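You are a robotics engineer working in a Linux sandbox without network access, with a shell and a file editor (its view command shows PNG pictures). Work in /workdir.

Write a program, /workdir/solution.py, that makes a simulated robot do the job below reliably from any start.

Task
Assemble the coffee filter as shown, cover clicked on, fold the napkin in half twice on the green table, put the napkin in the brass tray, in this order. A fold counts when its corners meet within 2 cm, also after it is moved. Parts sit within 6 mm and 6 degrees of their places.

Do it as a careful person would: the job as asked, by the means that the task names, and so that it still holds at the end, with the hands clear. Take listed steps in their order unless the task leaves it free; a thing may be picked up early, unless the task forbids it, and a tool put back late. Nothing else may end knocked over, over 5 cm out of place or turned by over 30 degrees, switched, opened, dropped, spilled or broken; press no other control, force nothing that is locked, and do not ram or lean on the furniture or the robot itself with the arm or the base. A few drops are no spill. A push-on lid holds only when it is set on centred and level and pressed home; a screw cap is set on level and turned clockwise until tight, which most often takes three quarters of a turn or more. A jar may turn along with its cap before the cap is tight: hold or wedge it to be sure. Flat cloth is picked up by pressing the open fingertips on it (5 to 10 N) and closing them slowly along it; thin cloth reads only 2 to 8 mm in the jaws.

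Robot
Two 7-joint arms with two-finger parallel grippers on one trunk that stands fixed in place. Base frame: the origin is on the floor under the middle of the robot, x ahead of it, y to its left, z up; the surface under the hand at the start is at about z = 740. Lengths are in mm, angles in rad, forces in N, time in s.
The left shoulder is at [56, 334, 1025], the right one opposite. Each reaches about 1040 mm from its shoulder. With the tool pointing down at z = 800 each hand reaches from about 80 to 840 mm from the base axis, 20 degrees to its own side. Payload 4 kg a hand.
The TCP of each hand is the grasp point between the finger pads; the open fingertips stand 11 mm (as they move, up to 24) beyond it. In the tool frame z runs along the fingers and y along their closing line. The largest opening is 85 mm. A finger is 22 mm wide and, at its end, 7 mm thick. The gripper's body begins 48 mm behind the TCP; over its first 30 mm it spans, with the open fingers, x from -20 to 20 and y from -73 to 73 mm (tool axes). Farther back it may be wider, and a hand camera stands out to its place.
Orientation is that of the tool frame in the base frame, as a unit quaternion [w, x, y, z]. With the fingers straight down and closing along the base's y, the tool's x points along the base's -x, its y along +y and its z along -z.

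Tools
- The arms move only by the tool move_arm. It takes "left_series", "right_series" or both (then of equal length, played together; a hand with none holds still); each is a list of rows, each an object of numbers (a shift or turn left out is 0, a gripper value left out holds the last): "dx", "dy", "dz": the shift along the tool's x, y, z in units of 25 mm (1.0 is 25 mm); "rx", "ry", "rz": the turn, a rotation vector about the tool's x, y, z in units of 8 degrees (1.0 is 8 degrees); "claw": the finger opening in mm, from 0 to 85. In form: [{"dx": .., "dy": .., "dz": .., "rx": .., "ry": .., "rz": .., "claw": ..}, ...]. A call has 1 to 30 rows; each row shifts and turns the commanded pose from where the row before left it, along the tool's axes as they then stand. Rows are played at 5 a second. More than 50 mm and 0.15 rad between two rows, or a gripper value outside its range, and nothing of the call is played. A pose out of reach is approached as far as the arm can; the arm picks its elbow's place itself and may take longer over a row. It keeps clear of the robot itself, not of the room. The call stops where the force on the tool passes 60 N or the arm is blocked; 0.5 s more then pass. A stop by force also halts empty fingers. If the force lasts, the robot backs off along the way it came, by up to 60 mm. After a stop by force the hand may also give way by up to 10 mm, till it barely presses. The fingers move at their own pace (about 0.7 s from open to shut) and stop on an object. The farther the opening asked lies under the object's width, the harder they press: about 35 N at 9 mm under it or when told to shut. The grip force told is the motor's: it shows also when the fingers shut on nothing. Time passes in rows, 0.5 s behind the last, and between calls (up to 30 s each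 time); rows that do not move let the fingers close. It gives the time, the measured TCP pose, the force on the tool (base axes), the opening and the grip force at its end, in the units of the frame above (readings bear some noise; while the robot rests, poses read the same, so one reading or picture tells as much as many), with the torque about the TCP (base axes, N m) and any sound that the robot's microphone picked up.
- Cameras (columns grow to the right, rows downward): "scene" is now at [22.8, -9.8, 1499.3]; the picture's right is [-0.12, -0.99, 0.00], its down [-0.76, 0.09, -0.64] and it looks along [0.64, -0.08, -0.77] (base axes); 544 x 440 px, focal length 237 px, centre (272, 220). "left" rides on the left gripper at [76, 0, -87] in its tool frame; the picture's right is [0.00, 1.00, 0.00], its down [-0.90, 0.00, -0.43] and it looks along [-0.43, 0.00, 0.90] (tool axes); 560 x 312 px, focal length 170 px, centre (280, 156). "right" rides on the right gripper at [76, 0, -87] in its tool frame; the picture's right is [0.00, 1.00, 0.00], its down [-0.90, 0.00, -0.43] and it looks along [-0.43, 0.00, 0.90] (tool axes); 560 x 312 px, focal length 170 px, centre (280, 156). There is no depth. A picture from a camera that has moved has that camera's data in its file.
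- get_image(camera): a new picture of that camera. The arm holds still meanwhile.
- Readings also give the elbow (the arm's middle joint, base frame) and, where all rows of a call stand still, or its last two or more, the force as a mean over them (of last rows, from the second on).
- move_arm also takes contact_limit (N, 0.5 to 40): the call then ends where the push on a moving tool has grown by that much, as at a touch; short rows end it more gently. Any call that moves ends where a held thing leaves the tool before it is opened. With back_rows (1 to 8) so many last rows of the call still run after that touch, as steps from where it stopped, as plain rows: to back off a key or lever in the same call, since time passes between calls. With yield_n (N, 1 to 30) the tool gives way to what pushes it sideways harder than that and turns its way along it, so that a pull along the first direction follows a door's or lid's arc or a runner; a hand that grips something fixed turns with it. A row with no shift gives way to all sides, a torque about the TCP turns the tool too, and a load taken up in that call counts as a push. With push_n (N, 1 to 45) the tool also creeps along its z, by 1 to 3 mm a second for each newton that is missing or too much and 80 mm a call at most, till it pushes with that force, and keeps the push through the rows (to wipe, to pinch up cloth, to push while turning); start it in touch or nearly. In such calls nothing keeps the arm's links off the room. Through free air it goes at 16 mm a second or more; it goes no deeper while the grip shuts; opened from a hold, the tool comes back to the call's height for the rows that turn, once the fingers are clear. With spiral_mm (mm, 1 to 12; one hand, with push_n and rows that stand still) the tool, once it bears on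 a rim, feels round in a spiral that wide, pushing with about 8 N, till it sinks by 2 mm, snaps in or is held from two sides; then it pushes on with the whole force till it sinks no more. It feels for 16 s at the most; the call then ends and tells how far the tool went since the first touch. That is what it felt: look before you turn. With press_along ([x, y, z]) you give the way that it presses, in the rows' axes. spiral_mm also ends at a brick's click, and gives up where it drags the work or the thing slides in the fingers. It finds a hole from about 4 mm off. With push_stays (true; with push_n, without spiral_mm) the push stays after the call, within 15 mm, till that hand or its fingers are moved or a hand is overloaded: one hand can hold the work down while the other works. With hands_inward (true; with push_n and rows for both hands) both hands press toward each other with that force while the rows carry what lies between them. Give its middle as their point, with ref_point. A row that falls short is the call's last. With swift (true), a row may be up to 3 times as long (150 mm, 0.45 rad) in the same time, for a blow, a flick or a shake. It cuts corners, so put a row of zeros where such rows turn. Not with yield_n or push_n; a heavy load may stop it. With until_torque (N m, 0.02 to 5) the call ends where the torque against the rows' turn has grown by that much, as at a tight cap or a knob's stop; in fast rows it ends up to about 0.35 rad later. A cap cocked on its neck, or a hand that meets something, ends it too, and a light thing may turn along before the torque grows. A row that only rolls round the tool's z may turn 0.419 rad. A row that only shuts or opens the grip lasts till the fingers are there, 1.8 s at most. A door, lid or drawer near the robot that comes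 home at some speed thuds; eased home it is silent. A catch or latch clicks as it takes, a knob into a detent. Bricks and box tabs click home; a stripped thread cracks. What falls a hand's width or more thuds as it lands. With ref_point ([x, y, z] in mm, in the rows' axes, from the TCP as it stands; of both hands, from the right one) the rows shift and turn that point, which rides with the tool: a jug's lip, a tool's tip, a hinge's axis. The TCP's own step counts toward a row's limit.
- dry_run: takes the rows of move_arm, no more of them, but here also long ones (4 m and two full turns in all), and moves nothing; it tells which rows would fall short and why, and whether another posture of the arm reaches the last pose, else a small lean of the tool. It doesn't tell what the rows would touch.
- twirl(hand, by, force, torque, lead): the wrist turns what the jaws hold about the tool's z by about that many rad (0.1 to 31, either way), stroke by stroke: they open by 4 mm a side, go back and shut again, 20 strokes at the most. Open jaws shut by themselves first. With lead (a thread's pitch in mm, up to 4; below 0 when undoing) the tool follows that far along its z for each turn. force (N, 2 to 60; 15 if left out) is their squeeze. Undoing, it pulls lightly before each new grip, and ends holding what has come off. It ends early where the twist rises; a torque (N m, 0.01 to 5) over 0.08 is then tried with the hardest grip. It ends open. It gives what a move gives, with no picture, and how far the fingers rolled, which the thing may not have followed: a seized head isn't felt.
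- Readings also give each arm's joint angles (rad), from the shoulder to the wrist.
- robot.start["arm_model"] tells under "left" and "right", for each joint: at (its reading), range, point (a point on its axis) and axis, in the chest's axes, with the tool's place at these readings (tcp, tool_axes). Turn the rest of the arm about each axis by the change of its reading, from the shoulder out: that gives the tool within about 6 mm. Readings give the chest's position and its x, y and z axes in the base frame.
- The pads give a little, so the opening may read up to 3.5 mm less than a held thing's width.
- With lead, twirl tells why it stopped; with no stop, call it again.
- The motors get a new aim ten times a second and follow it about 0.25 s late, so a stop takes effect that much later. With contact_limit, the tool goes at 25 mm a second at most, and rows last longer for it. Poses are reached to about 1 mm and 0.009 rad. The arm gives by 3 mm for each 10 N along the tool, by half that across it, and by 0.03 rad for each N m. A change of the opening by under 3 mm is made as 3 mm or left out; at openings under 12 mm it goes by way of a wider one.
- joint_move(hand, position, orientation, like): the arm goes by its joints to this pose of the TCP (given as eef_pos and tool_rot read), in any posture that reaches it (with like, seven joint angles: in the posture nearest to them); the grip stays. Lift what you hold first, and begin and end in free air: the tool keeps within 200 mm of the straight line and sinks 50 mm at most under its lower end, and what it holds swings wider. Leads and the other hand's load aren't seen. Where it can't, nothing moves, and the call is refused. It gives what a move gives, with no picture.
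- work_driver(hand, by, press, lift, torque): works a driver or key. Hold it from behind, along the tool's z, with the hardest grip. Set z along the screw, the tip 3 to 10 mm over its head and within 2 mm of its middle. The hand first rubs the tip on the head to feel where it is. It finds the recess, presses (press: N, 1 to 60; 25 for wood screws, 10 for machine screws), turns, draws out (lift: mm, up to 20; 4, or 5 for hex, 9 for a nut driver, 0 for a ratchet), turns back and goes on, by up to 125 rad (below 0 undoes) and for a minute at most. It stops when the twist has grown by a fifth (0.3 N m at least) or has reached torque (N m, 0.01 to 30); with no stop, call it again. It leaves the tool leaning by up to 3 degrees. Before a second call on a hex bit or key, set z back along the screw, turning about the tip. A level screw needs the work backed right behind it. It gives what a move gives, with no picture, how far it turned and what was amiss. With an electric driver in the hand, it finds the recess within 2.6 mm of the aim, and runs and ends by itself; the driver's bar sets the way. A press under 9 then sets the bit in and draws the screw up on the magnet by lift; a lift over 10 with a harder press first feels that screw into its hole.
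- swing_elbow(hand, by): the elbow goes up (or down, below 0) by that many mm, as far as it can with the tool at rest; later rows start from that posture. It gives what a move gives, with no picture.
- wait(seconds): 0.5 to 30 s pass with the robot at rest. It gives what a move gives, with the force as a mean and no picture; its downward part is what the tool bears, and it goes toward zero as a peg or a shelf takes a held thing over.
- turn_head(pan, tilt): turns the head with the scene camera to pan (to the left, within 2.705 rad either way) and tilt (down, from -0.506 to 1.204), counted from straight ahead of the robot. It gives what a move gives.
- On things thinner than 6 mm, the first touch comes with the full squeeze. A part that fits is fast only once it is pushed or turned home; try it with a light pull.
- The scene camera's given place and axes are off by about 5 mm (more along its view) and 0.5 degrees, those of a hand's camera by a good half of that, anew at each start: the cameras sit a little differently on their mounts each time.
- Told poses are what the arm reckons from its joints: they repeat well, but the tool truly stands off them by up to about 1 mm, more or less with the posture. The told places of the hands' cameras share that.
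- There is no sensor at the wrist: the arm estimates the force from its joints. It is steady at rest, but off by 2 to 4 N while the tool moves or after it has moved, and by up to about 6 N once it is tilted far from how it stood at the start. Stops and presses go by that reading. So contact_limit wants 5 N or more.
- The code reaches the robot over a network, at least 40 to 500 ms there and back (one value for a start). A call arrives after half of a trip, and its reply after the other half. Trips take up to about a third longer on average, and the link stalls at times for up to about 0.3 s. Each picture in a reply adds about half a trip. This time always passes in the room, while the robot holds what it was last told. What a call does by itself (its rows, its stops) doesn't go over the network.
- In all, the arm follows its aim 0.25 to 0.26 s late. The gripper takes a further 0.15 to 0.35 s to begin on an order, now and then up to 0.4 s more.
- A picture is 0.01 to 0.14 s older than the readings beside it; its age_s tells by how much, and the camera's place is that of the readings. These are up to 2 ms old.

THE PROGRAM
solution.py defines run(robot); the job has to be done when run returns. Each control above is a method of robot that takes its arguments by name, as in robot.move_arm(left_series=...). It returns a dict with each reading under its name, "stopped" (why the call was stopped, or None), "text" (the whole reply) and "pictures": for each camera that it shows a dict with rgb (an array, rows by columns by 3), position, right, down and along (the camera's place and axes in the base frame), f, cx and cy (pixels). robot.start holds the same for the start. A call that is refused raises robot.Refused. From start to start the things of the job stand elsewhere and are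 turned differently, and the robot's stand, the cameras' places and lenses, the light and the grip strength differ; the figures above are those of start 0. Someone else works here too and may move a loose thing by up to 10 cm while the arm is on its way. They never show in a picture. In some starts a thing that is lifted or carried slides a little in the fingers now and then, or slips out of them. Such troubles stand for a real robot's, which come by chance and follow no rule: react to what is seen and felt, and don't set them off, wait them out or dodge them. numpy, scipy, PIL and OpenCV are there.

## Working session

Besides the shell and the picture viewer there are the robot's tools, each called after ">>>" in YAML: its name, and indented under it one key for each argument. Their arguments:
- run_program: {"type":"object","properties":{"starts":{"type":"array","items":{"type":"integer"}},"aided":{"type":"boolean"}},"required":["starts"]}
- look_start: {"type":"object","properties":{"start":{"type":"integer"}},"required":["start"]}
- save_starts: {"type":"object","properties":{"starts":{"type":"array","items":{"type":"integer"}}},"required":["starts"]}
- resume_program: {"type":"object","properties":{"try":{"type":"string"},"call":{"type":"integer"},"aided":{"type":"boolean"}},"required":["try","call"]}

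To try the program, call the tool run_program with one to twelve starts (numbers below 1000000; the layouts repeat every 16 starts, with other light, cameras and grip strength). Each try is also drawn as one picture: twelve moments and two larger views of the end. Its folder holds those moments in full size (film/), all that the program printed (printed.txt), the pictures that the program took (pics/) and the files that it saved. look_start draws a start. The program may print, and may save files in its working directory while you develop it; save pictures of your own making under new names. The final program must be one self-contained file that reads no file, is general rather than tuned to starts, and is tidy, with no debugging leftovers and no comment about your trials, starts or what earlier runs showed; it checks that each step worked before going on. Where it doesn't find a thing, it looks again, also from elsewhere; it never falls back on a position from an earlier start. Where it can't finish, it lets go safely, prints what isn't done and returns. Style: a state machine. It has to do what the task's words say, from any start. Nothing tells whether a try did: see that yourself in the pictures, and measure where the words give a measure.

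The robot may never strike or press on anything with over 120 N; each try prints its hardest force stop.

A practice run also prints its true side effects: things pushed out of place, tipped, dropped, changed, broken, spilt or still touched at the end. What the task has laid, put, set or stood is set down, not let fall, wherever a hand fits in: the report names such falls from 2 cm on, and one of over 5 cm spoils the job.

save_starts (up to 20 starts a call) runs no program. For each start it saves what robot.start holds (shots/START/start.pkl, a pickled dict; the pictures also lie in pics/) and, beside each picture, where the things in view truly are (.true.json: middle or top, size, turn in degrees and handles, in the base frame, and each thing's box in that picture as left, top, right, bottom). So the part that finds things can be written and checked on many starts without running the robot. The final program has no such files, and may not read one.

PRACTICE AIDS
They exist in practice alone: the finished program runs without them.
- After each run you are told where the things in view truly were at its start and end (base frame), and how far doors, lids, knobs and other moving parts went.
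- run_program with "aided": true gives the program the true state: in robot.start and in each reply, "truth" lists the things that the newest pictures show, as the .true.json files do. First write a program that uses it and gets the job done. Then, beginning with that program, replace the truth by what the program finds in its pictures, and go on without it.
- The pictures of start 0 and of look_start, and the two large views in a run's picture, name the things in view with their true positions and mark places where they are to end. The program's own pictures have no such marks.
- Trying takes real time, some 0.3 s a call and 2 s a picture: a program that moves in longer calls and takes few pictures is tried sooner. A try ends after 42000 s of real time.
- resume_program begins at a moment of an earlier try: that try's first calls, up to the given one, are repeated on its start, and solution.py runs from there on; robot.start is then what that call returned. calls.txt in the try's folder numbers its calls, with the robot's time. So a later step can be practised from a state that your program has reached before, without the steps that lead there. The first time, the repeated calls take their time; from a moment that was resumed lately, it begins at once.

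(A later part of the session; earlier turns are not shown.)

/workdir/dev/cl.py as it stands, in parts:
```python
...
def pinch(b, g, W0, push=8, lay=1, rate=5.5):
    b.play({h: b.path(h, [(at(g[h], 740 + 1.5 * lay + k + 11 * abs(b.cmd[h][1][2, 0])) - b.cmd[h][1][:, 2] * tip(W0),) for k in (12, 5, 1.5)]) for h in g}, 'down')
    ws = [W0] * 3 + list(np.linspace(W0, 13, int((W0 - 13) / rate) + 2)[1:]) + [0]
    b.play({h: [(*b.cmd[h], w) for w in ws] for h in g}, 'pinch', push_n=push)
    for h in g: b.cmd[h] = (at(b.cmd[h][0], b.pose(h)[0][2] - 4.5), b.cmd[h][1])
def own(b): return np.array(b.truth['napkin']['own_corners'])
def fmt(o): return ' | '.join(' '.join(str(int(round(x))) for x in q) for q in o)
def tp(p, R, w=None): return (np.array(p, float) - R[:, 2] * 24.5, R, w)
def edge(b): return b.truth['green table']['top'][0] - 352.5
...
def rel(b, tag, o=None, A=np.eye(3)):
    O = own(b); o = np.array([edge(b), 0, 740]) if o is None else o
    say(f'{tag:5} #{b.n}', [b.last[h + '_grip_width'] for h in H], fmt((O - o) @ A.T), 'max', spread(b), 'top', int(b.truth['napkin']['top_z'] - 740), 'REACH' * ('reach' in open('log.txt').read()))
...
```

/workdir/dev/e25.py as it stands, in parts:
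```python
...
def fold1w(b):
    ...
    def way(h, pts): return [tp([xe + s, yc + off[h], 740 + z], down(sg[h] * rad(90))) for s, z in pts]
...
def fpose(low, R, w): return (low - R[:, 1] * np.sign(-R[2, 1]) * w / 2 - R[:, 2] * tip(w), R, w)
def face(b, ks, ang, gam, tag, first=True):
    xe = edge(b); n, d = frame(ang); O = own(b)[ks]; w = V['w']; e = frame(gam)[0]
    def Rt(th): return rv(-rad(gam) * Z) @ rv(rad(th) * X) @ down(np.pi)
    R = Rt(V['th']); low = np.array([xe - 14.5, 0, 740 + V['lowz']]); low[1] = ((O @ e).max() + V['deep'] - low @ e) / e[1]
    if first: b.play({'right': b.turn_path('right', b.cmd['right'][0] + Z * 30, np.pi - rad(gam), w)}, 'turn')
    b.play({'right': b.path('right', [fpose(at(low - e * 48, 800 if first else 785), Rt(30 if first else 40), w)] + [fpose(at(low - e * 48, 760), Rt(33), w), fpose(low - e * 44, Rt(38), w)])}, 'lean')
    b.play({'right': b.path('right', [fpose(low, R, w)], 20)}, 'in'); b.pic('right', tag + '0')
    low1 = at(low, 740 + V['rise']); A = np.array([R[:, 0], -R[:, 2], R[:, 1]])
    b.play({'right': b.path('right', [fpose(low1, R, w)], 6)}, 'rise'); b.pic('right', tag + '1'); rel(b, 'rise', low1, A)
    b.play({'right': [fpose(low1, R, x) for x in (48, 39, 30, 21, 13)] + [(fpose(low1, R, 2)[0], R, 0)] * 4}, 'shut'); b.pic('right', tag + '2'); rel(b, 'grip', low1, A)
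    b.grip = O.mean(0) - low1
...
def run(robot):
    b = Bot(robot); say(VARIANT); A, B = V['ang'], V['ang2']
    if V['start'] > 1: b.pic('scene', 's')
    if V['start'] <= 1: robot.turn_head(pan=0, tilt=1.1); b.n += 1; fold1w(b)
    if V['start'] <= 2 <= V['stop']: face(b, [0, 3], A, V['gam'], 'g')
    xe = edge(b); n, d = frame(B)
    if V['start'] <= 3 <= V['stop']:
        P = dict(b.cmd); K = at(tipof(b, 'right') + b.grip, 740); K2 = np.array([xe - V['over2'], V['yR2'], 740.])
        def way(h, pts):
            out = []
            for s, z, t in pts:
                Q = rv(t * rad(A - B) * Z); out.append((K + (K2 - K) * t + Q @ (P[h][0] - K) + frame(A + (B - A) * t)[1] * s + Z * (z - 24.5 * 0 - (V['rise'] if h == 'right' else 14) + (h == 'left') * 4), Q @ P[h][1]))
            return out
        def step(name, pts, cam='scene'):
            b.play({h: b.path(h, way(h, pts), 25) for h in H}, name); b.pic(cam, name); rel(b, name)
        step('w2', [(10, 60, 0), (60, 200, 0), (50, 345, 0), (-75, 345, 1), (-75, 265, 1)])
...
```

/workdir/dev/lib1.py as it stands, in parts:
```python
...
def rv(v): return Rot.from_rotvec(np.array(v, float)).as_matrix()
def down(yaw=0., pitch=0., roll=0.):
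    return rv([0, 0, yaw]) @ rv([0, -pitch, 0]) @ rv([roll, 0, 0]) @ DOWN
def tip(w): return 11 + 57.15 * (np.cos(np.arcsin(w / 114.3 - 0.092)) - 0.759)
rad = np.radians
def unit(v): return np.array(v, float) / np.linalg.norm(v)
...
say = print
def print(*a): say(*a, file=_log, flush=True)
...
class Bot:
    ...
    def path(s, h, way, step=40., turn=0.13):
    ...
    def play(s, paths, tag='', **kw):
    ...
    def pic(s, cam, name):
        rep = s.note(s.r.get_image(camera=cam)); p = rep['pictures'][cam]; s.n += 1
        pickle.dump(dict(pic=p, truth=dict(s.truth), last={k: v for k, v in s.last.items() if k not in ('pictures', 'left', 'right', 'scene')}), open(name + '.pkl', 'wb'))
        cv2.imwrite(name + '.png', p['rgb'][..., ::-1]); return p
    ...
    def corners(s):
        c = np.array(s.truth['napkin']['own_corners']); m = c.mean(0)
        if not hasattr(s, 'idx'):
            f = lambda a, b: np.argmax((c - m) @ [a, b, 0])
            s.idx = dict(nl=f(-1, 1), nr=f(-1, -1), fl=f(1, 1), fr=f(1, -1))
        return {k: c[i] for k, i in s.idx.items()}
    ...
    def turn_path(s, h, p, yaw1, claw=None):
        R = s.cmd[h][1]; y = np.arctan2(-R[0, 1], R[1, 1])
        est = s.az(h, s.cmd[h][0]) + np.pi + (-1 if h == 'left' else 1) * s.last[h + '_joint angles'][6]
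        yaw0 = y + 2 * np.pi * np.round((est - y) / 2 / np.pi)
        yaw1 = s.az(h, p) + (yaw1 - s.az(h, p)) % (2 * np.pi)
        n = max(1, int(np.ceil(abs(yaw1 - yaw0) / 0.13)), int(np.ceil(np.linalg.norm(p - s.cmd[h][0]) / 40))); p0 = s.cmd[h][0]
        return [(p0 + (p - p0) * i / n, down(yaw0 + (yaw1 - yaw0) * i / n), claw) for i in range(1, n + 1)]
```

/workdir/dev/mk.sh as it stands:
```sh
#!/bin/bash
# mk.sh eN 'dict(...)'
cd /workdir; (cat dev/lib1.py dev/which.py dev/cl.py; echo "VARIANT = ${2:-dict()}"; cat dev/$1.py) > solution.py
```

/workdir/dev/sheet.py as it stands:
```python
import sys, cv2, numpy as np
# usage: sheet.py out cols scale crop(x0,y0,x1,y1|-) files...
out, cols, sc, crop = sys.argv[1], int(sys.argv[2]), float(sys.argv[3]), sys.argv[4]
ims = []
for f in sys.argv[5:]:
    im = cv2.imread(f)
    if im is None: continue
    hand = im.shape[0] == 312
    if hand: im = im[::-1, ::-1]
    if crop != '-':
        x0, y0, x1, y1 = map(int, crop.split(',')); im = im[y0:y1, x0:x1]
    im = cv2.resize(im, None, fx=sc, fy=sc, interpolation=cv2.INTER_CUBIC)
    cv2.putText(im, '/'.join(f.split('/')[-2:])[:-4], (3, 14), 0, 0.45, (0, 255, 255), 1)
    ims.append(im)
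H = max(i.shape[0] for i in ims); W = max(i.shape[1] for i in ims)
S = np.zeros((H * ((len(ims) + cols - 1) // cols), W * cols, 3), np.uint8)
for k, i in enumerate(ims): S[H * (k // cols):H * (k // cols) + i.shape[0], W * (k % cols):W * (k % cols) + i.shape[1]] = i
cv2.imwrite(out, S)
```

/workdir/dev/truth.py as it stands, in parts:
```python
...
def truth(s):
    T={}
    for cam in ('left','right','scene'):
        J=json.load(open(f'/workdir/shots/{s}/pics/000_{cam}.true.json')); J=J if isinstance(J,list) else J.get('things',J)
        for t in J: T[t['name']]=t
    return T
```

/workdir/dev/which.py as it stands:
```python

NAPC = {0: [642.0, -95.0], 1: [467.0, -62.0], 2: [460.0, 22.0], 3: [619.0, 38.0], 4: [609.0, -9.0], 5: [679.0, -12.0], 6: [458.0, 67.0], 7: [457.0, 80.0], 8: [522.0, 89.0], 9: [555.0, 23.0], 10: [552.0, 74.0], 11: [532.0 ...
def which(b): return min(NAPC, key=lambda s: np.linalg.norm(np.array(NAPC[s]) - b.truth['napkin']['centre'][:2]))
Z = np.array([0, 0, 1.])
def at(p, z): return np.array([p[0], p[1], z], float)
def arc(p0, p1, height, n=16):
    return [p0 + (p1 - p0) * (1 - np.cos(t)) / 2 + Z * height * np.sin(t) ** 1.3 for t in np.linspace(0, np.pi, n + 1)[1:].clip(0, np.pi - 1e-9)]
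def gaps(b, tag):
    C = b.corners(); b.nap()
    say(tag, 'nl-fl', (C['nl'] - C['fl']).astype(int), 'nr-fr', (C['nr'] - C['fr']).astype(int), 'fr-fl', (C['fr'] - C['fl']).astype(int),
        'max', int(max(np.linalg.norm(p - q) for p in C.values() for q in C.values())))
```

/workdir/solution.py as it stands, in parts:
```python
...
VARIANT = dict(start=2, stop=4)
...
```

```bash
cd /workdir
cat > dev/e26.py <<'E'
V = dict(start=0, stop=9, ang=50, ang2=15, yR=100, yR2=60, over=26, o0=-6, th=48, gam=0, gam2=0, rise=3, deep=12, w=56, lowz=-20, sh=240, over2=36, press=2.5, over3=22, z6=8, flop=-3,
         lean=(15, 45), zlay=(20, 25))
V.update(VARIANT)
def frame(ang): n = np.array([np.sin(rad(ang)), np.cos(rad(ang)), 0]); return n, np.cross(n, Z)
def offs(b, tag, ang):
    n, d = frame(ang); O = own(b); say(tag, 'T-B(d,n)', fmt(np.array([O[0] - O[3], O[1] - O[2]]) @ np.array([d, n]).T)); rel(b, tag)
OFF = dict(left=143, right=-156.5)
def way1(b, h, pts): return [tp([edge(b) + s, V['yR'] - 100 + OFF[h], 740 + z], rv(-rad(V['lean'][h == 'right']) * t * -Y) @ down(sg[h] * rad(90))) for s, z, t in pts]
def lift1(b):
    C = b.corners(); u = unit(at(C['fr'] + C['fl'] - C['nr'] - C['nl'], 0)); v = np.cross(Z, u); a = np.arctan2(u[1], u[0]); W0 = 44; c = sum(C.values()) / 4
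    g = dict(left=c + 143 * v - u, right=c - 156.5 * v + 3.5 * u)
    b.play({h: b.turn_path(h, at(g[h], 850), a + sg[h] * rad(90), W0) for h in H}, 'to')
    pinch(b, g, W0)
    b.play({h: b.path(h, [(at(g[h], 805),), (at(g[h], 942),)] + way1(b, h, [(-25, 185, 0), (-25, 115, 0)]), 25) for h in H}, 'lift')
def sync(paths):
    n = max(map(len, paths.values())); out = {}
    for h, v in paths.items(): out[h] = [v[min(len(v) - 1, int(np.ceil((i + 1) * len(v) / n)) - 1)] for i in range(n)]
    return out
def both(b, ways, step=20., turn=.13):
    out = {h: [] for h in ways}; cur = {h: b.cmd[h] for h in ways}
    for k in range(len(next(iter(ways.values())))):
        r = {h: Rot.from_matrix(cur[h][1].T @ ways[h][k][1]).as_rotvec() for h in ways}
        n = max(1, *[int(np.ceil(max(np.linalg.norm(ways[h][k][0] - cur[h][0]) / step, np.linalg.norm(r[h]) / turn))) for h in ways])
        for h in ways:
            out[h] += [(cur[h][0] + (ways[h][k][0] - cur[h][0]) * i / n, cur[h][1] @ rv(r[h] * i / n), None) for i in range(1, n + 1)]; cur[h] = ways[h][k][:2]
    return out
def lay1(b):
    e = 146 - V['o0']; xe = edge(b); yc = V['yR'] - 100
    b.play(both(b, {h: way1(b, h, [(30, 80, .5), (e - 40, 38, 1), (e - 6, V['zlay'][h == 'right'], 1)]) for h in H}), 'lay')
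    b.play({'right': [(*b.cmd['right'], 20)] * 3}, 'open')
    g = np.array([xe + 48, yc - 140, 743.]); R = down(-rad(90))
    b.play({'right': b.path('right', [(b.cmd['right'][0] - b.cmd['right'][1][:, 2] * 40,), (at(g, 810), R, 50)], 25)}, 'up'); b.pic('right', 'f0'); offs(b, 'lay', 90)
    b.play({'right': b.path('right', [(g + Z * (tip(50) + k),) for k in (10, 3, 0, -V['press'])])}, 'press')
    P = dict(b.cmd); K0 = at((own(b)[0] + own(b)[3]) / 2, 740); K1 = np.array([xe - V['over'], V['yR'], 740])
    def pose(h, t): Q = rv(t * rad(90 - V['ang']) * Z); return (K0 + (K1 - K0) * t + Q @ (P[h][0] - K0), Q @ P[h][1], None)
    b.play({h: [pose(h, t) for t in (1 - np.cos(np.linspace(0, np.pi, 21)[1:])) / 2] for h in H}, 'turn')
    b.play({'right': b.path('right', [(b.cmd['right'][0] + Z * 20,), (b.cmd['right'][0] + Z * 130,)], 25)}, 'up')
    b.pic('scene', 'f1'); offs(b, 'turn', V['ang'])
def fpose(low, R, w): return (low - R[:, 1] * np.sign(-R[2, 1]) * w / 2 - R[:, 2] * tip(w), R, w)
E
python - <<'E'
s=open('/workdir/dev/e25.py').read()
t=s[s.index("def face(b"):]
t=t.replace("    if V['start'] > 1: b.pic('scene', 's')\n    if V['start'] <= 1: robot.turn_head(pan=0, tilt=1.1); b.n += 1; fold1w(b)\n",
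"    if V['start'] > 0: b.pic('scene', 's')\n    if V['start'] <= 0: robot.turn_head(pan=0, tilt=1.1); b.n += 1; lift1(b); say('lift', b.n)\n    if V['start'] <= 1 <= V['stop']: lay1(b)\n")
t=t.replace("(z - 24.5 * 0 - (V['rise'] if h == 'right' else 14) + (h == 'left') * 4)","(z - (V['rise'] if h == 'right' else V['zlay'][0] - 4))")
t=t.replace("b.play({h: b.path(h, way(h, pts), 25) for h in H}, name)","b.play(both(b, {h: way(h, pts) for h in H}, 25), name)").replace("xe - 14.5","xe - 15")
open('/workdir/dev/e26.py','a').write(t)
E
cat runs/052_start9/calls.txt | head -8; dev/mk.sh e26 "dict(start=1, stop=4)"
```

```text
1 1.2 s turn_head
2 7.9 s move_arm
3 9.8 s move_arm
4 11.3 s move_arm
5 16.4 s move_arm
6 21.6 s move_arm
7 24.8 s move_arm
8 26.2 s move_arm
```

>>> resume_program:
  try: "052_start9"
  call: 6
  aided: true

```text
start 9: the program ran to its end; ended at 76 s after 33 calls; force stops 0; side effects: none; picture: runs/054_start9/film.png
truly, at the start (base frame, mm): drip saucer middle [650.0, 302.0, 746.0], turned 10.0 degrees; filter pot middle [634.0, 467.0, 770.0], turned 102.0 degrees; coffee chamber middle [385.0, 354.0, 773.0], turned 152.0 degrees; plunger middle [542.0, 271.0, 756.0], turned -29.0 degrees; filter cover middle [418.0, 506.0, 752.0], turned -131.0 degrees; napkin middle [555.0, 23.0, 740.0], its own corners [[371.0, 192.0, 741.0], [389.0, -150.0, 741.0], [730.0, -139.0, 741.0], [712.0, 203.0, 741.0]], 100% lying open; green table top [662.0, 50.0, 740.0], turned -90.0 degrees; tray top [460.0, -294.0, 744.0], turned -91.0 degrees; brass tray middle [460.0, -294.0, 751.0], turned -91.0 degrees; leaflet middle [832.0, 348.0, 873.0], turned -89.0 degrees
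truly, at the end (base frame, mm): drip saucer middle [650.0, 302.0, 746.0], turned 10.0 degrees; filter pot middle [634.0, 467.0, 770.0], turned 102.0 degrees; coffee chamber middle [385.0, 354.0, 773.0], turned 152.0 degrees; plunger middle [542.0, 271.0, 756.0], turned -29.0 degrees; filter cover middle [418.0, 506.0, 752.0], turned -131.0 degrees; napkin middle [452.0, 135.0, 744.0], its own corners [[360.0, 67.0, 747.0], [366.0, 72.0, 741.0], [364.0, 69.0, 742.0], [357.0, 74.0, 744.0]], 26% lying open; green table top [662.0, 50.0, 740.0], turned -90.0 degrees; tray top [460.0, -294.0, 744.0], turned -91.0 degrees; brass tray middle [460.0, -294.0, 751.0], turned -91.0 degrees; leaflet middle [832.0, 348.0, 873.0], turned -89.0 degrees
{'start': 1, 'stop': 4}
lay T-B(d,n) -8 -4 | -5 -2
lay   #5 [2.0, 50.0] 2 178 2 | 2 -166 2 | 4 -171 1 | 6 170 1 max 349 top 34 
turn T-B(d,n) -5 -6 | 3 7
turn  #9 [2.0, 50.0] -30 101 -2 | 192 -159 5 | 186 -161 1 | -22 101 -3 max 342 top 34 
rise  #15 [2.0, 56.1] 2 26 -21 | 206 203 181 | 200 203 185 | 6 21 -12 max 337 top 36 
grip  #17 [2.0, 1.7] 6 29 -1 | 206 203 181 | 200 203 185 | 6 23 -1 max 324 top 34 
w2    #19 [2.0, 1.4] -88 82 285 | -52 110 -34 | -78 110 -33 | -90 86 281 max 322 top 289 
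w3    #21 [2.0, 1.4] 216 1 136 | 30 87 1 | 28 85 2 | 214 4 131 max 244 top 140 
w4    #23 [2.0, 1.4] 78 81 70 | 52 77 1 | 52 74 2 | 76 84 66 max 73 top 75 
w5    #25 [2.0, 1.4] 50 88 37 | 52 77 1 | 52 74 2 | 48 92 33 max 37 top 41 
w6    #27 [2.0, 1.4] 58 76 29 | 56 72 1 | 54 70 2 | 56 80 25 max 28 top 33 
off   #29 [2.0, 16.3] 50 67 7 | 56 72 1 | 54 69 2 | 48 74 4 max 9 top 28 
fold2 #33 [20.1, 16.3] 50 67 7 | 56 72 1 | 54 69 2 | 48 74 4 max 9 top 28
```

```bash
cd /workdir
tail -2 runs/054_start9/calls.txt; dev/mk.sh e26 "dict(start=5, stop=6)"; python dev/sheet.py /tmp/s.png 3 0.85 - runs/054_start9/{f0,g0,g1,g2,w4,w6,r,r0,r1}.png
```

```text
38 75.1 s get_image
39 75.4 s get_image
```

View /tmp/s.png

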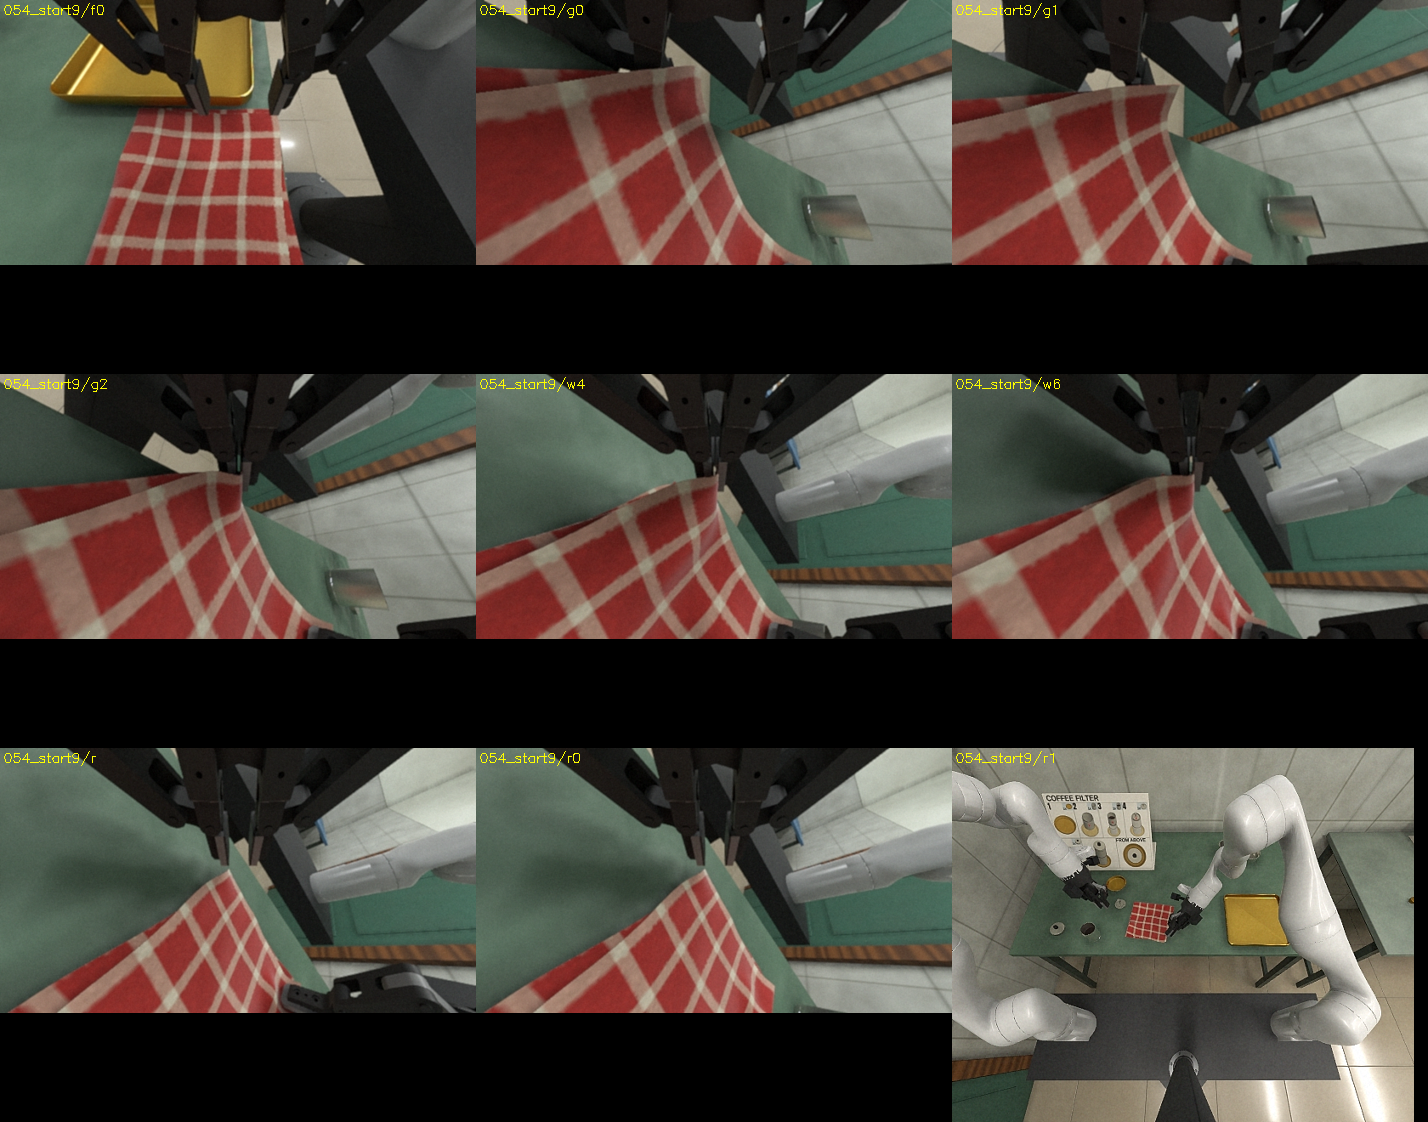

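>>> resume_program:
  try: "054_start9"
  call: 39
  aided: true

```text
start 9: the program ran to its end; ended at 109 s after 22 calls; force stops 0; side effects: none; picture: runs/055_start9/film.png
truly, at the start (base frame, mm): drip saucer middle [650.0, 302.0, 746.0], turned 10.0 degrees; filter pot middle [634.0, 467.0, 770.0], turned 102.0 degrees; coffee chamber middle [385.0, 354.0, 773.0], turned 152.0 degrees; plunger middle [542.0, 271.0, 756.0], turned -29.0 degrees; filter cover middle [418.0, 506.0, 752.0], turned -131.0 degrees; napkin middle [555.0, 23.0, 740.0], its own corners [[371.0, 192.0, 741.0], [389.0, -150.0, 741.0], [730.0, -139.0, 741.0], [712.0, 203.0, 741.0]], 100% lying open; green table top [662.0, 50.0, 740.0], turned -90.0 degrees; tray top [460.0, -294.0, 744.0], turned -91.0 degrees; brass tray middle [460.0, -294.0, 751.0], turned -91.0 degrees; leaflet middle [832.0, 348.0, 873.0], turned -89.0 degrees
truly, at the end (base frame, mm): drip saucer middle [650.0, 302.0, 746.0], turned 10.0 degrees; coffee chamber middle [385.0, 354.0, 773.0], turned 152.0 degrees; plunger middle [542.0, 271.0, 756.0], turned -29.0 degrees; filter cover middle [418.0, 506.0, 752.0], turned -131.0 degrees; napkin middle [459.0, -305.0, 747.0], its own corners [[377.0, -387.0, 748.0], [382.0, -385.0, 745.0], [379.0, -382.0, 746.0], [373.0, -379.0, 746.0]], 27% lying open; green table top [662.0, 50.0, 740.0], turned -90.0 degrees; tray top [460.0, -294.0, 744.0], turned -91.0 degrees; brass tray middle [460.0, -294.0, 751.0], turned -91.0 degrees; leaflet middle [832.0, 348.0, 873.0], turned -89.0 degrees; cooling bowl middle [820.0, -320.0, 759.0], turned 90.0 degrees
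{'start': 5, 'stop': 6}
F [1.1, 2.7, 1.8] [0. 0. 0.]
drag  #6 [20.1, 30.3] -26 25 1 | -18 29 -6 | -20 26 -4 | -28 32 -3 max 11 top 28 
rise  #11 [20.1, 56.4] -8 24 -5 | -2 18 -2 | -4 20 -3 | -12 16 -4 max 10 top 28 
grip  #13 [20.1, 3.1] -9 25 -4 | -2 18 -2 | -3 22 -3 | -11 18 -4 max 10 top 28 
lift  #15 [20.1, 2.7] 98 97 280 | 106 101 274 | 104 99 277 | 96 102 275 max 10 top 284 
lay   #19 [20.1, 2.7] -72 -86 48 | -66 -80 42 | -67 -83 44 | -76 -82 42 max 10 top 55 
end   #22 [20.1, 16.0] -83 -93 4 | -78 -91 1 | -81 -88 2 | -87 -85 2 max 10 top 27
```

```bash
cd /workdir
python dev/sheet.py /tmp/s.png 3 0.85 - runs/055_start9/{d0,h0,h2,c3}.png;  python dev/sheet.py /tmp/s2.png 4 1.2 150,60,440,280 runs/055_start9/{c0,c1,c2,c4}.png; cat runs/055_start9/log.txt | head -20 | cut -c1-170
```

```text
#2 77.5 over right at [426.   99.4 812.2] err [-0.8  0.1  0. ] 0.3deg F [-0.9, 2.3, -0.2] w 30.3 g 0.0
#3 80.2 press right at [426.4  99.9 773.1] err [0. 0. 0.] 0.2deg F [1.1, 2.7, 1.8] w 29.9 g 0.0
    | stopped in row 9 (right hand): the force on the tool changed by as much as was asked; the commanded pose now l
#4 83.1 drag right at [351.7  55.8 772.4] err [-0.4 -1.2 -0.7] 0.1deg F [0.9, 3.5, 2.2] w 30.3 g 0.0
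#5 84.2 up right at [351.7  55.7 802. ] err [-0.4 -1.3 -1.1] 0.2deg F [0.4, 2.6, -1.3] w 30.3 g 0.1
#7 86.8 lean right at [294.    8.5 751.1] err [-0.5 -1.2 -1.9] 0.2deg F [0.3, 1.8, -1.4] w 56.4 g 0.0
#8 87.8 in right at [294.3  47.  753.5] err [-0.2 -0.8 -0.7] 0.4deg F [1.1, 2.1, -0.6] w 56.4 g 0.0
#10 89.6 rise right at [293.9  46.8 775.9] err [-0.6 -1.  -1.3] 0.4deg F [0.5, 2.1, -0.8] w 56.4 g 0.1
#12 92.5 shut right at [293.8  27.7 762.4] err [-0.7  1.3  2.2] 1.1deg F [-0.9, 4.1, 7.1] w 3.1 g 28.7
#14 96.3 lift right at [ 415.5   96.6 1019.8] err [-1.5 -0.5 -0.4] 0.5deg F [1.1, 1.6, -1.4] w 2.7 g 28.4
#16 100.0 over right at [ 572.1 -208.3  994.3] err [-0.2 -0.8 -1.1] 0.4deg F [-0.2, 1.6, -0.1] w 2.7 g 29.4
#18 104.4 lay right at [ 395.7 -377.8  791. ] err [-0.4 -0.1 -1.4] 0.2deg F [1.1, 2.6, -0.3] w 2.7 g 29.0
#20 107.8 off right at [ 409.  -431.8  897.6] err [-0.3 -1.  -0.9] 0.1deg F [-0.4, 2.8, -1.3] w 16.0 g 0.1
```

View /tmp/s.png

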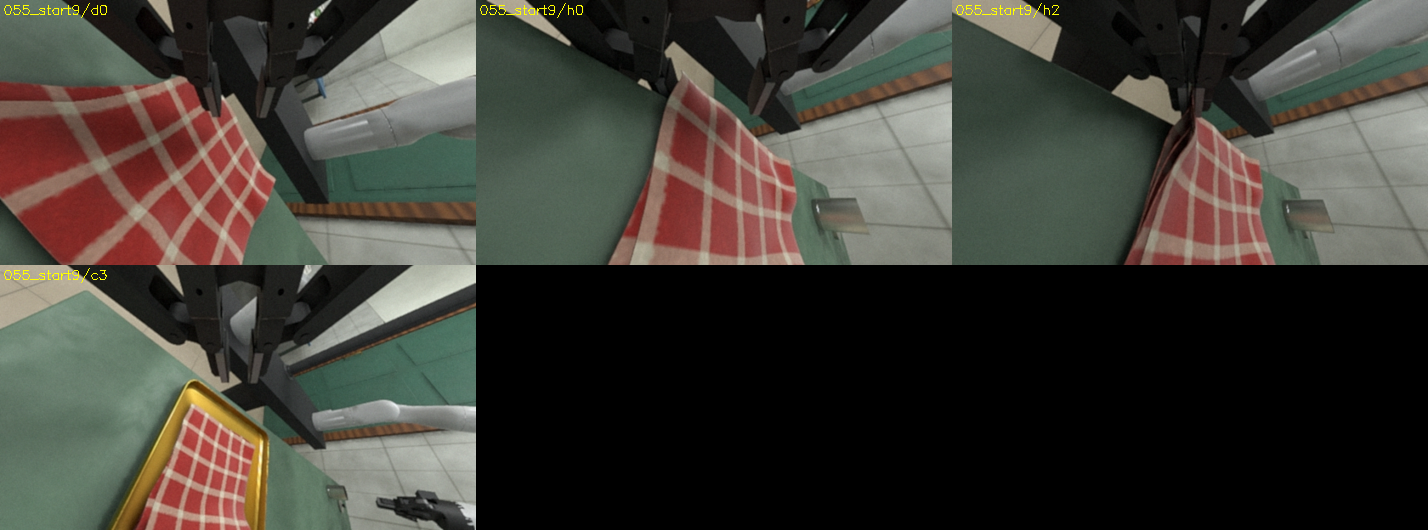

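View /tmp/s2.png

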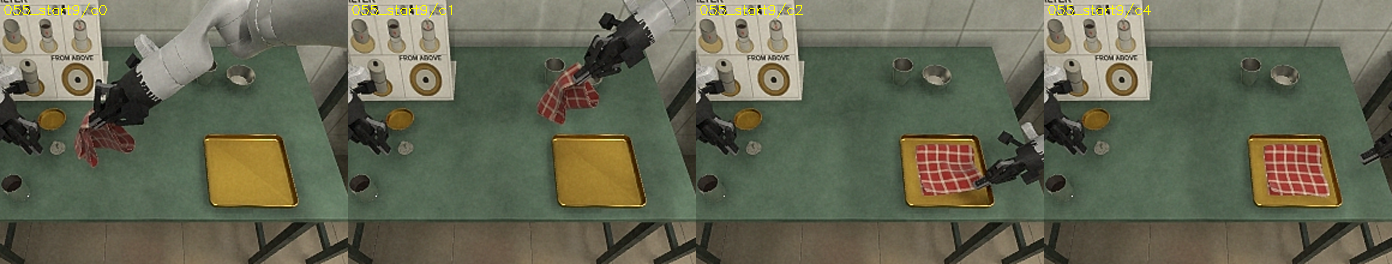

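```bash
cd /workdir
ls runs/002_start4/*.png runs/003_start4/*.png | tr '\n' ' '; python dev/sheet.py /tmp/s.png 3 0.85 - runs/002_start4/{saucer,pot,chamber,plunger,cover}_a.png shots/3/pics/000_left.png runs/002_start4/{saucer,pot,chamber,plunger,cover}_b.png shots/7/pics/000_left.png; cat dev/e2.py
```

```text
runs/002_start4/chamber_a.png runs/002_start4/chamber_b.png runs/002_start4/cover_a.png runs/002_start4/cover_b.png runs/002_start4/film.png runs/002_start4/leaf0.png runs/002_start4/leaf1.png runs/002_start4/leaf2.png runs/002_start4/leaf3.png runs/002_start4/plunger_a.png runs/002_start4/plunger_b.png runs/002_start4/pot_a.png runs/002_start4/pot_b.png runs/002_start4/saucer_a.png runs/002_start4/saucer_b.png runs/003_start4/chamber_done.png runs/003_start4/chamber_g.png runs/003_start4/chamber_in.png runs/003_start4/chamber_over.png runs/003_start4/cover_done.png runs/003_start4/cover_g.png runs/003_start4/cover_in.png runs/003_start4/cover_over.png runs/003_start4/film.png runs/003_start4/plunger_done.png runs/003_start4/plunger_g.png runs/003_start4/plunger_in.png runs/003_start4/plunger_over.png runs/003_start4/pot_done.png runs/003_start4/pot_g.png runs/003_start4/pot_in.png runs/003_start4/pot_over.png runs/003_start4/press0.png runs/003_start4/press1.png runs/003_start4/press2.png def show(b, rep, h='left', tag=''):
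    p, R = b.pose(h)
    print(tag, rep['time'], p, np.round(Rot.from_matrix(R @ DOWN.T).as_rotvec(), 4), 'F', rep[h + '_force'], 'w', rep[h + '_grip_width'], rep[h + '_grip_force'], rep['stopped'])
    known = ('time', 'left_', 'right_', 'chest', 'head', 'left joints', 'right joints')
    for l in rep['text'].split('\n'):
        if not l.startswith(known): print('    |', l)
def run(robot):
    t0 = time.time()
    b = Bot(robot); T = b.truth
    def mv(rows, tag='', **kw):
        rep = b.note(robot.move_arm(left_series=rows, **kw)); show(b, rep, tag=tag); return rep
    def fine(p, claw=None):
        b.go('left', p, down(), claw); b.go('left', p, down(), claw)
    b.go('left', [600, 300, 900], down())
    for i in range(3): mv([{}], 'zero')
    for i in range(6): mv([{'dx': 0.012}], 'dx.3')
    for i in range(3): mv([{'dy': 0.04}], 'dy1')
    for i in range(3): mv([{'dy': -0.04}], 'dy-1')
    for i in range(2):
        mv([{'dz': 1}], 'dz25'); mv([{'dz': -1}], 'dz-25')
    S = np.array(T['drip saucer']['centre'])
    def pick(n, z, claw0=85):
        c = np.array(T[n]['centre'])
        b.go('left', [c[0], c[1], 900], down(), claw0)
        fine([c[0], c[1], z])
        mv([{'claw': 0}], 'grip')
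        b.pic('left', n.split()[-1] + '_g')
        print(T[n])
        b.go('left', [c[0], c[1], 950], down())
    def state():
        for n in ['drip saucer', 'filter pot', 'coffee chamber', 'plunger', 'filter cover']: print('   ', T[n])
    def put(n, z, claw=85):
        b.go('left', [S[0], S[1], 950], down())
        fine([S[0], S[1], z])
        b.pic('left', n + '_over')
        mv([{'dz': 0.08}] * 25, 'down', contact_limit=8)
        b.pic('left', n + '_in'); state()
        mv([{'claw': claw}], 'open')
        b.go('left', [S[0], S[1], 950], down())
        b.pic('left', n + '_done'); state()
    pick('filter pot', 790); put('pot', 800)
    pick('coffee chamber', 795); put('chamber', 865)
    pick('plunger', 784, 50); put('plunger', 915, 25)
    pick('filter cover', 778, 50); put('cover', 910, 50)
    mv([{'claw': 0}], 'shut')
    b.go('left', [S[0], S[1], 915], down())
    mv([{'dz': 0.08}] * 25, 'down', contact_limit=8)
    b.pic('left', 'press0'); state()
    mv([{}] * 15, 'push', push_n=45)
    b.pic('left', 'press1'); state()
    b.go('left', [S[0], S[1], 950], down())
    b.pic('left', 'press2'); state()
    print('real', time.time() - t0)
```

View /tmp/s.png

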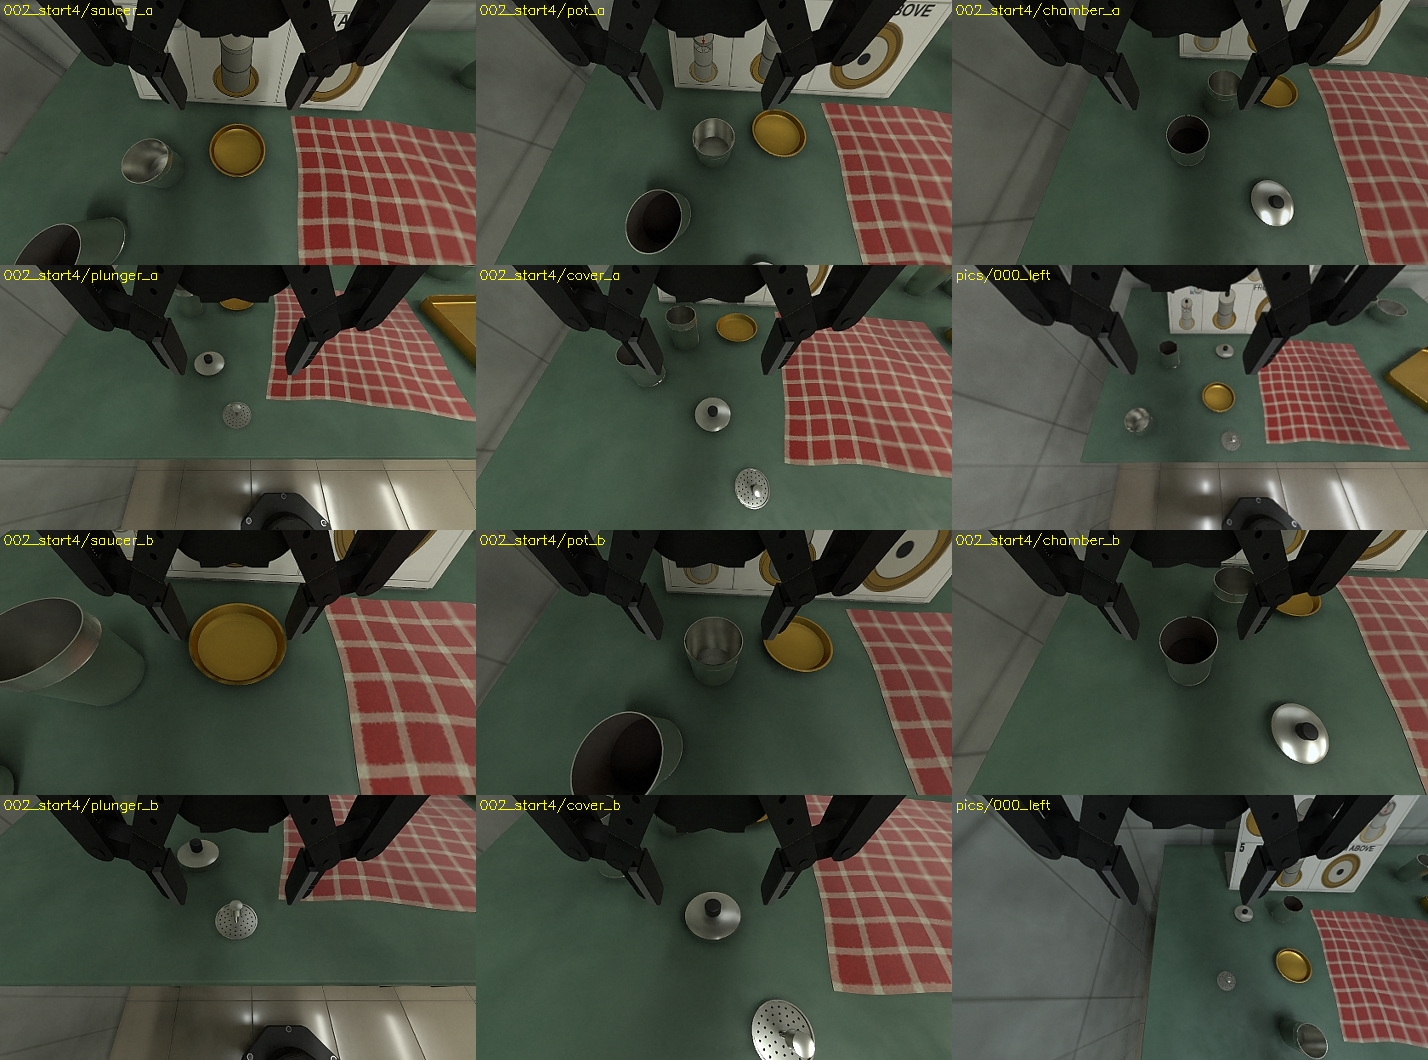

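```bash
cd /workdir && cat dev/truth.py; python - <<'E'
import sys,pickle,numpy as np
sys.path.insert(0,'dev')
from truth import truth
for s in range(16):
    T=truth(s); st=pickle.load(open(f'shots/{s}/start.pkl','rb')); xe=T['green table']['top'][0]-352.5
    def r(n): return (int(T[n]['centre'][0]-xe),int(T[n]['centre'][1])) if n in T else None
    print(s,int(xe),'ty',int(T['green table']['top'][1]),'L',np.int_(st['left_eef_pos']),'R',np.int_(st['right_eef_pos']),'leaf',r('leaflet'),T.get('leaflet',{}).get('yaw'),'pot',r('filter pot'),'ch',r('coffee chamber'),'pl',r('plunger'),'cv',r('filter cover'),'bk',r('coffee beaker'),r('cooling bowl'),'f',[round(st['pictures'][c]['f']) for c in('scene','left','right')],st['head pan, tilt'])
print(st.keys()); print(st['arm_model']['left']); print(T['leaflet'])
E
```

```text
import json
def truth(s):
    T={}
    for cam in ('left','right','scene'):
        J=json.load(open(f'/workdir/shots/{s}/pics/000_{cam}.true.json')); J=J if isinstance(J,list) else J.get('things',J)
        for t in J: T[t['name']]=t
    return T
0 360 ty -100 L [525 343 975] R [ 522 -145  989] leaf None None pot (422, 162) ch (145, 315) pl (301, 160) cv (238, 378) bk None None f [237, 170, 170] [-0.124, 0.871]
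1 260 ty -50 L [ 480  370 1048] R [ 454  -69 1072] leaf (532, 295) -96.0 pot (255, 212) ch (161, 184) pl (365, 241) cv (221, 338) bk None None f [214, 170, 170] [-0.073, 1.035]
2 209 ty 50 L [ 411  532 1085] R [ 376   -9 1080] leaf None None pot (403, 517) ch (126, 542) pl (183, 302) cv (79, 309) bk None None f [242, 170, 170] [0.087, 1.134]
3 409 ty 50 L [ 473  410 1026] R [376  -4 979] leaf None None pot (85, 528) ch (289, 471) pl (48, 310) cv (332, 297) bk None None f [277, 170, 170] [0.073, 0.908]
4 359 ty 0 L [ 530  334 1015] R [ 528 -128 1023] leaf (554, 213) -94.0 pot (337, 350) ch (245, 407) pl (66, 239) cv (168, 292) bk (520, -250) None f [251, 170, 170] [0.007, 0.942]
5 410 ty 0 L [ 455  297 1041] R [ 448 -103 1042] leaf None None pot (141, 267) ch (352, 389) pl (135, 520) cv (153, 377) bk None None f [227, 170, 170] [0.005, 0.86]
6 209 ty 50 L [ 336  487 1078] R [ 376    0 1044] leaf None None pot (291, 481) ch (145, 574) pl (128, 322) cv (146, 462) bk None None f [266, 170, 170] [0.066, 1.059]
7 259 ty 100 L [ 467  615 1047] R [ 375    1 1004] leaf None None pot (58, 387) ch (361, 333) pl (169, 522) cv (365, 448) bk None None f [274, 170, 170] [0.136, 1.115]
8 309 ty 100 L [ 487  558 1049] R [ 376    9 1001] leaf (537, 448) -94.0 pot (241, 475) ch (212, 564) pl (339, 348) cv (190, 387) bk None None f [234, 170, 170] [0.15, 1.025]
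9 309 ty 50 L [ 502  575 1033] R [ 376    9 1047] leaf (522, 348) -89.0 pot (324, 467) ch (75, 354) pl (232, 271) cv (108, 506) bk None None f [246, 170, 170] [0.082, 1.009]
10 359 ty 100 L [504 470 991] R [ 376    8 1029] leaf (544, 342) -86.0 pot (72, 490) ch (183, 503) pl (92, 400) cv (354, 449) bk None None f [249, 170, 170] [0.145, 0.976]
11 309 ty -50 L [528 481 990] R [ 534 -100 1014] leaf (525, 66) -86.0 pot (355, 299) ch (226, 412) pl (66, 403) cv (171, 330) bk (520, -300) None f [260, 170, 170] [-0.103, 1.087]
12 209 ty 50 L [ 491  597 1010] R [ 374   32 1068] leaf None None pot (329, 513) ch (348, 288) pl (207, 409) cv (107, 372) bk None None f [217, 170, 170] [0.073, 1.045]
13 360 ty -50 L [ 469  275 1009] R [ 524 -140 1005] leaf None None pot (396, 227) ch (230, 443) pl (271, 279) cv (100, 332) bk None None f [252, 170, 170] [-0.072, 0.942]
14 359 ty 100 L [433 564 981] R [ 374   34 1033] leaf None None pot (289, 536) ch (293, 400) pl (113, 330) cv (204, 337) bk None None f [282, 170, 170] [0.15, 0.984]
15 359 ty 100 L [ 537  526 1028] R [375 -22 993] leaf (551, 380) -85.0 pot (218, 455) ch (282, 574) pl (200, 369) cv (170, 604) bk None None f [224, 170, 170] [0.134, 0.97]
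dict_keys(['stopped', 'text', 'time', 'left_eef_pos', 'left_tool_rot', 'left_force', 'left_torque', 'left_grip_width', 'left_grip_force', 'left_joint angles', 'left_elbow', 'right_eef_pos', 'right_tool_rot', 'right_force', 'right_torque', 'right_grip_width', 'right_grip_force', 'right_joint angles', 'right_elbow', 'chest position', 'chest axes', 'head pan, tilt', 'pictures', 'arm_model'])
{'at': [0.06405, 0.59795, 0.84806, 1.24878, -0.4379, 1.47899, -2.41082], 'range': [[-3.05433, 3.05433], [-2.19911, 2.19911], [-3.05433, 3.05433], [0.03491, 2.53073], [-3.05433, 3.05433], [-2.04204, 2.04204], [-3.05433, 3.05433]], 'point': [[60.0, 330.0, -128.4], [60.3, 335.4, 0.0], [178.9, 334.1, 173.9], [300.8, 322.1, 345.1], [458.9, 456.3, 323.3], [537.5, 526.7, 313.6], [537.6, 526.5, 146.1]], 'axis': [[0.0, 0.0, -1.0], [0.064, 0.9979, 0.0], [0.5618, -0.036, 0.8265], [-0.5763, 0.6998, 0.4222], [0.7409, 0.6654, -0.0917], [-0.6682, 0.744, -0.0002], [0.0001, -0.0002, -1.0]], 'slides': [False, False, False, False, False, False, False], 'tcp': [537.6, 526.5, 4.1], 'tool_axes': [[-1.0, -0.001, -0.0001], [-0.001, 1.0, -0.0002], [0.0001, -0.0002, -1.0]]}
{'name': 'leaflet', 'centre': [911.0, 380.0, 873.0], 'size': [420.0, 193.0, 265.0], 'yaw': -85.0, 'tilt': 0, 'foot_top_z': [740.0, 1005.0], 'box': [163, 92, 264, 166]}
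```

```bash
cd /workdir && python dev/sheet.py /tmp/s.png 4 0.64 - shots/{0,1,2,3,5,6,7,8,10,12,13,14}/pics/000_scene.png
```

```text
(no output)
```

View /tmp/s.png

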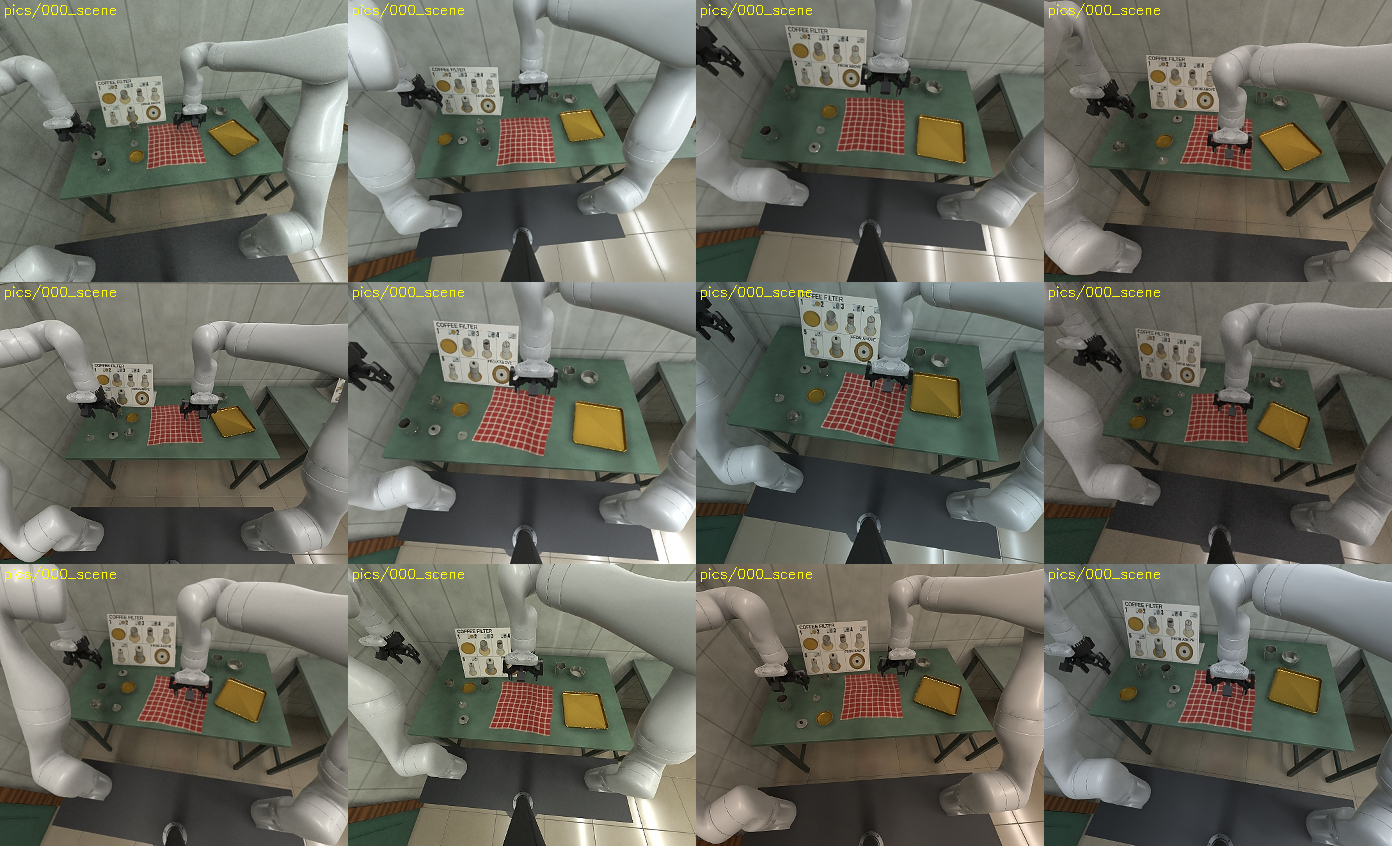

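```bash
cd /workdir && python dev/sheet.py /tmp/s.png 4 1.5 165,40,395,230 runs/003_start4/{pot,chamber,plunger,cover}_{g,over,done}.png runs/003_start4/press2.png runs/002_start4/{pot,chamber,plunger}_b.png; python dev/sheet.py /tmp/s2.png 2 1.2 - runs/002_start4/leaf{0,1,2,3}.png
```

```text
(no output)
```

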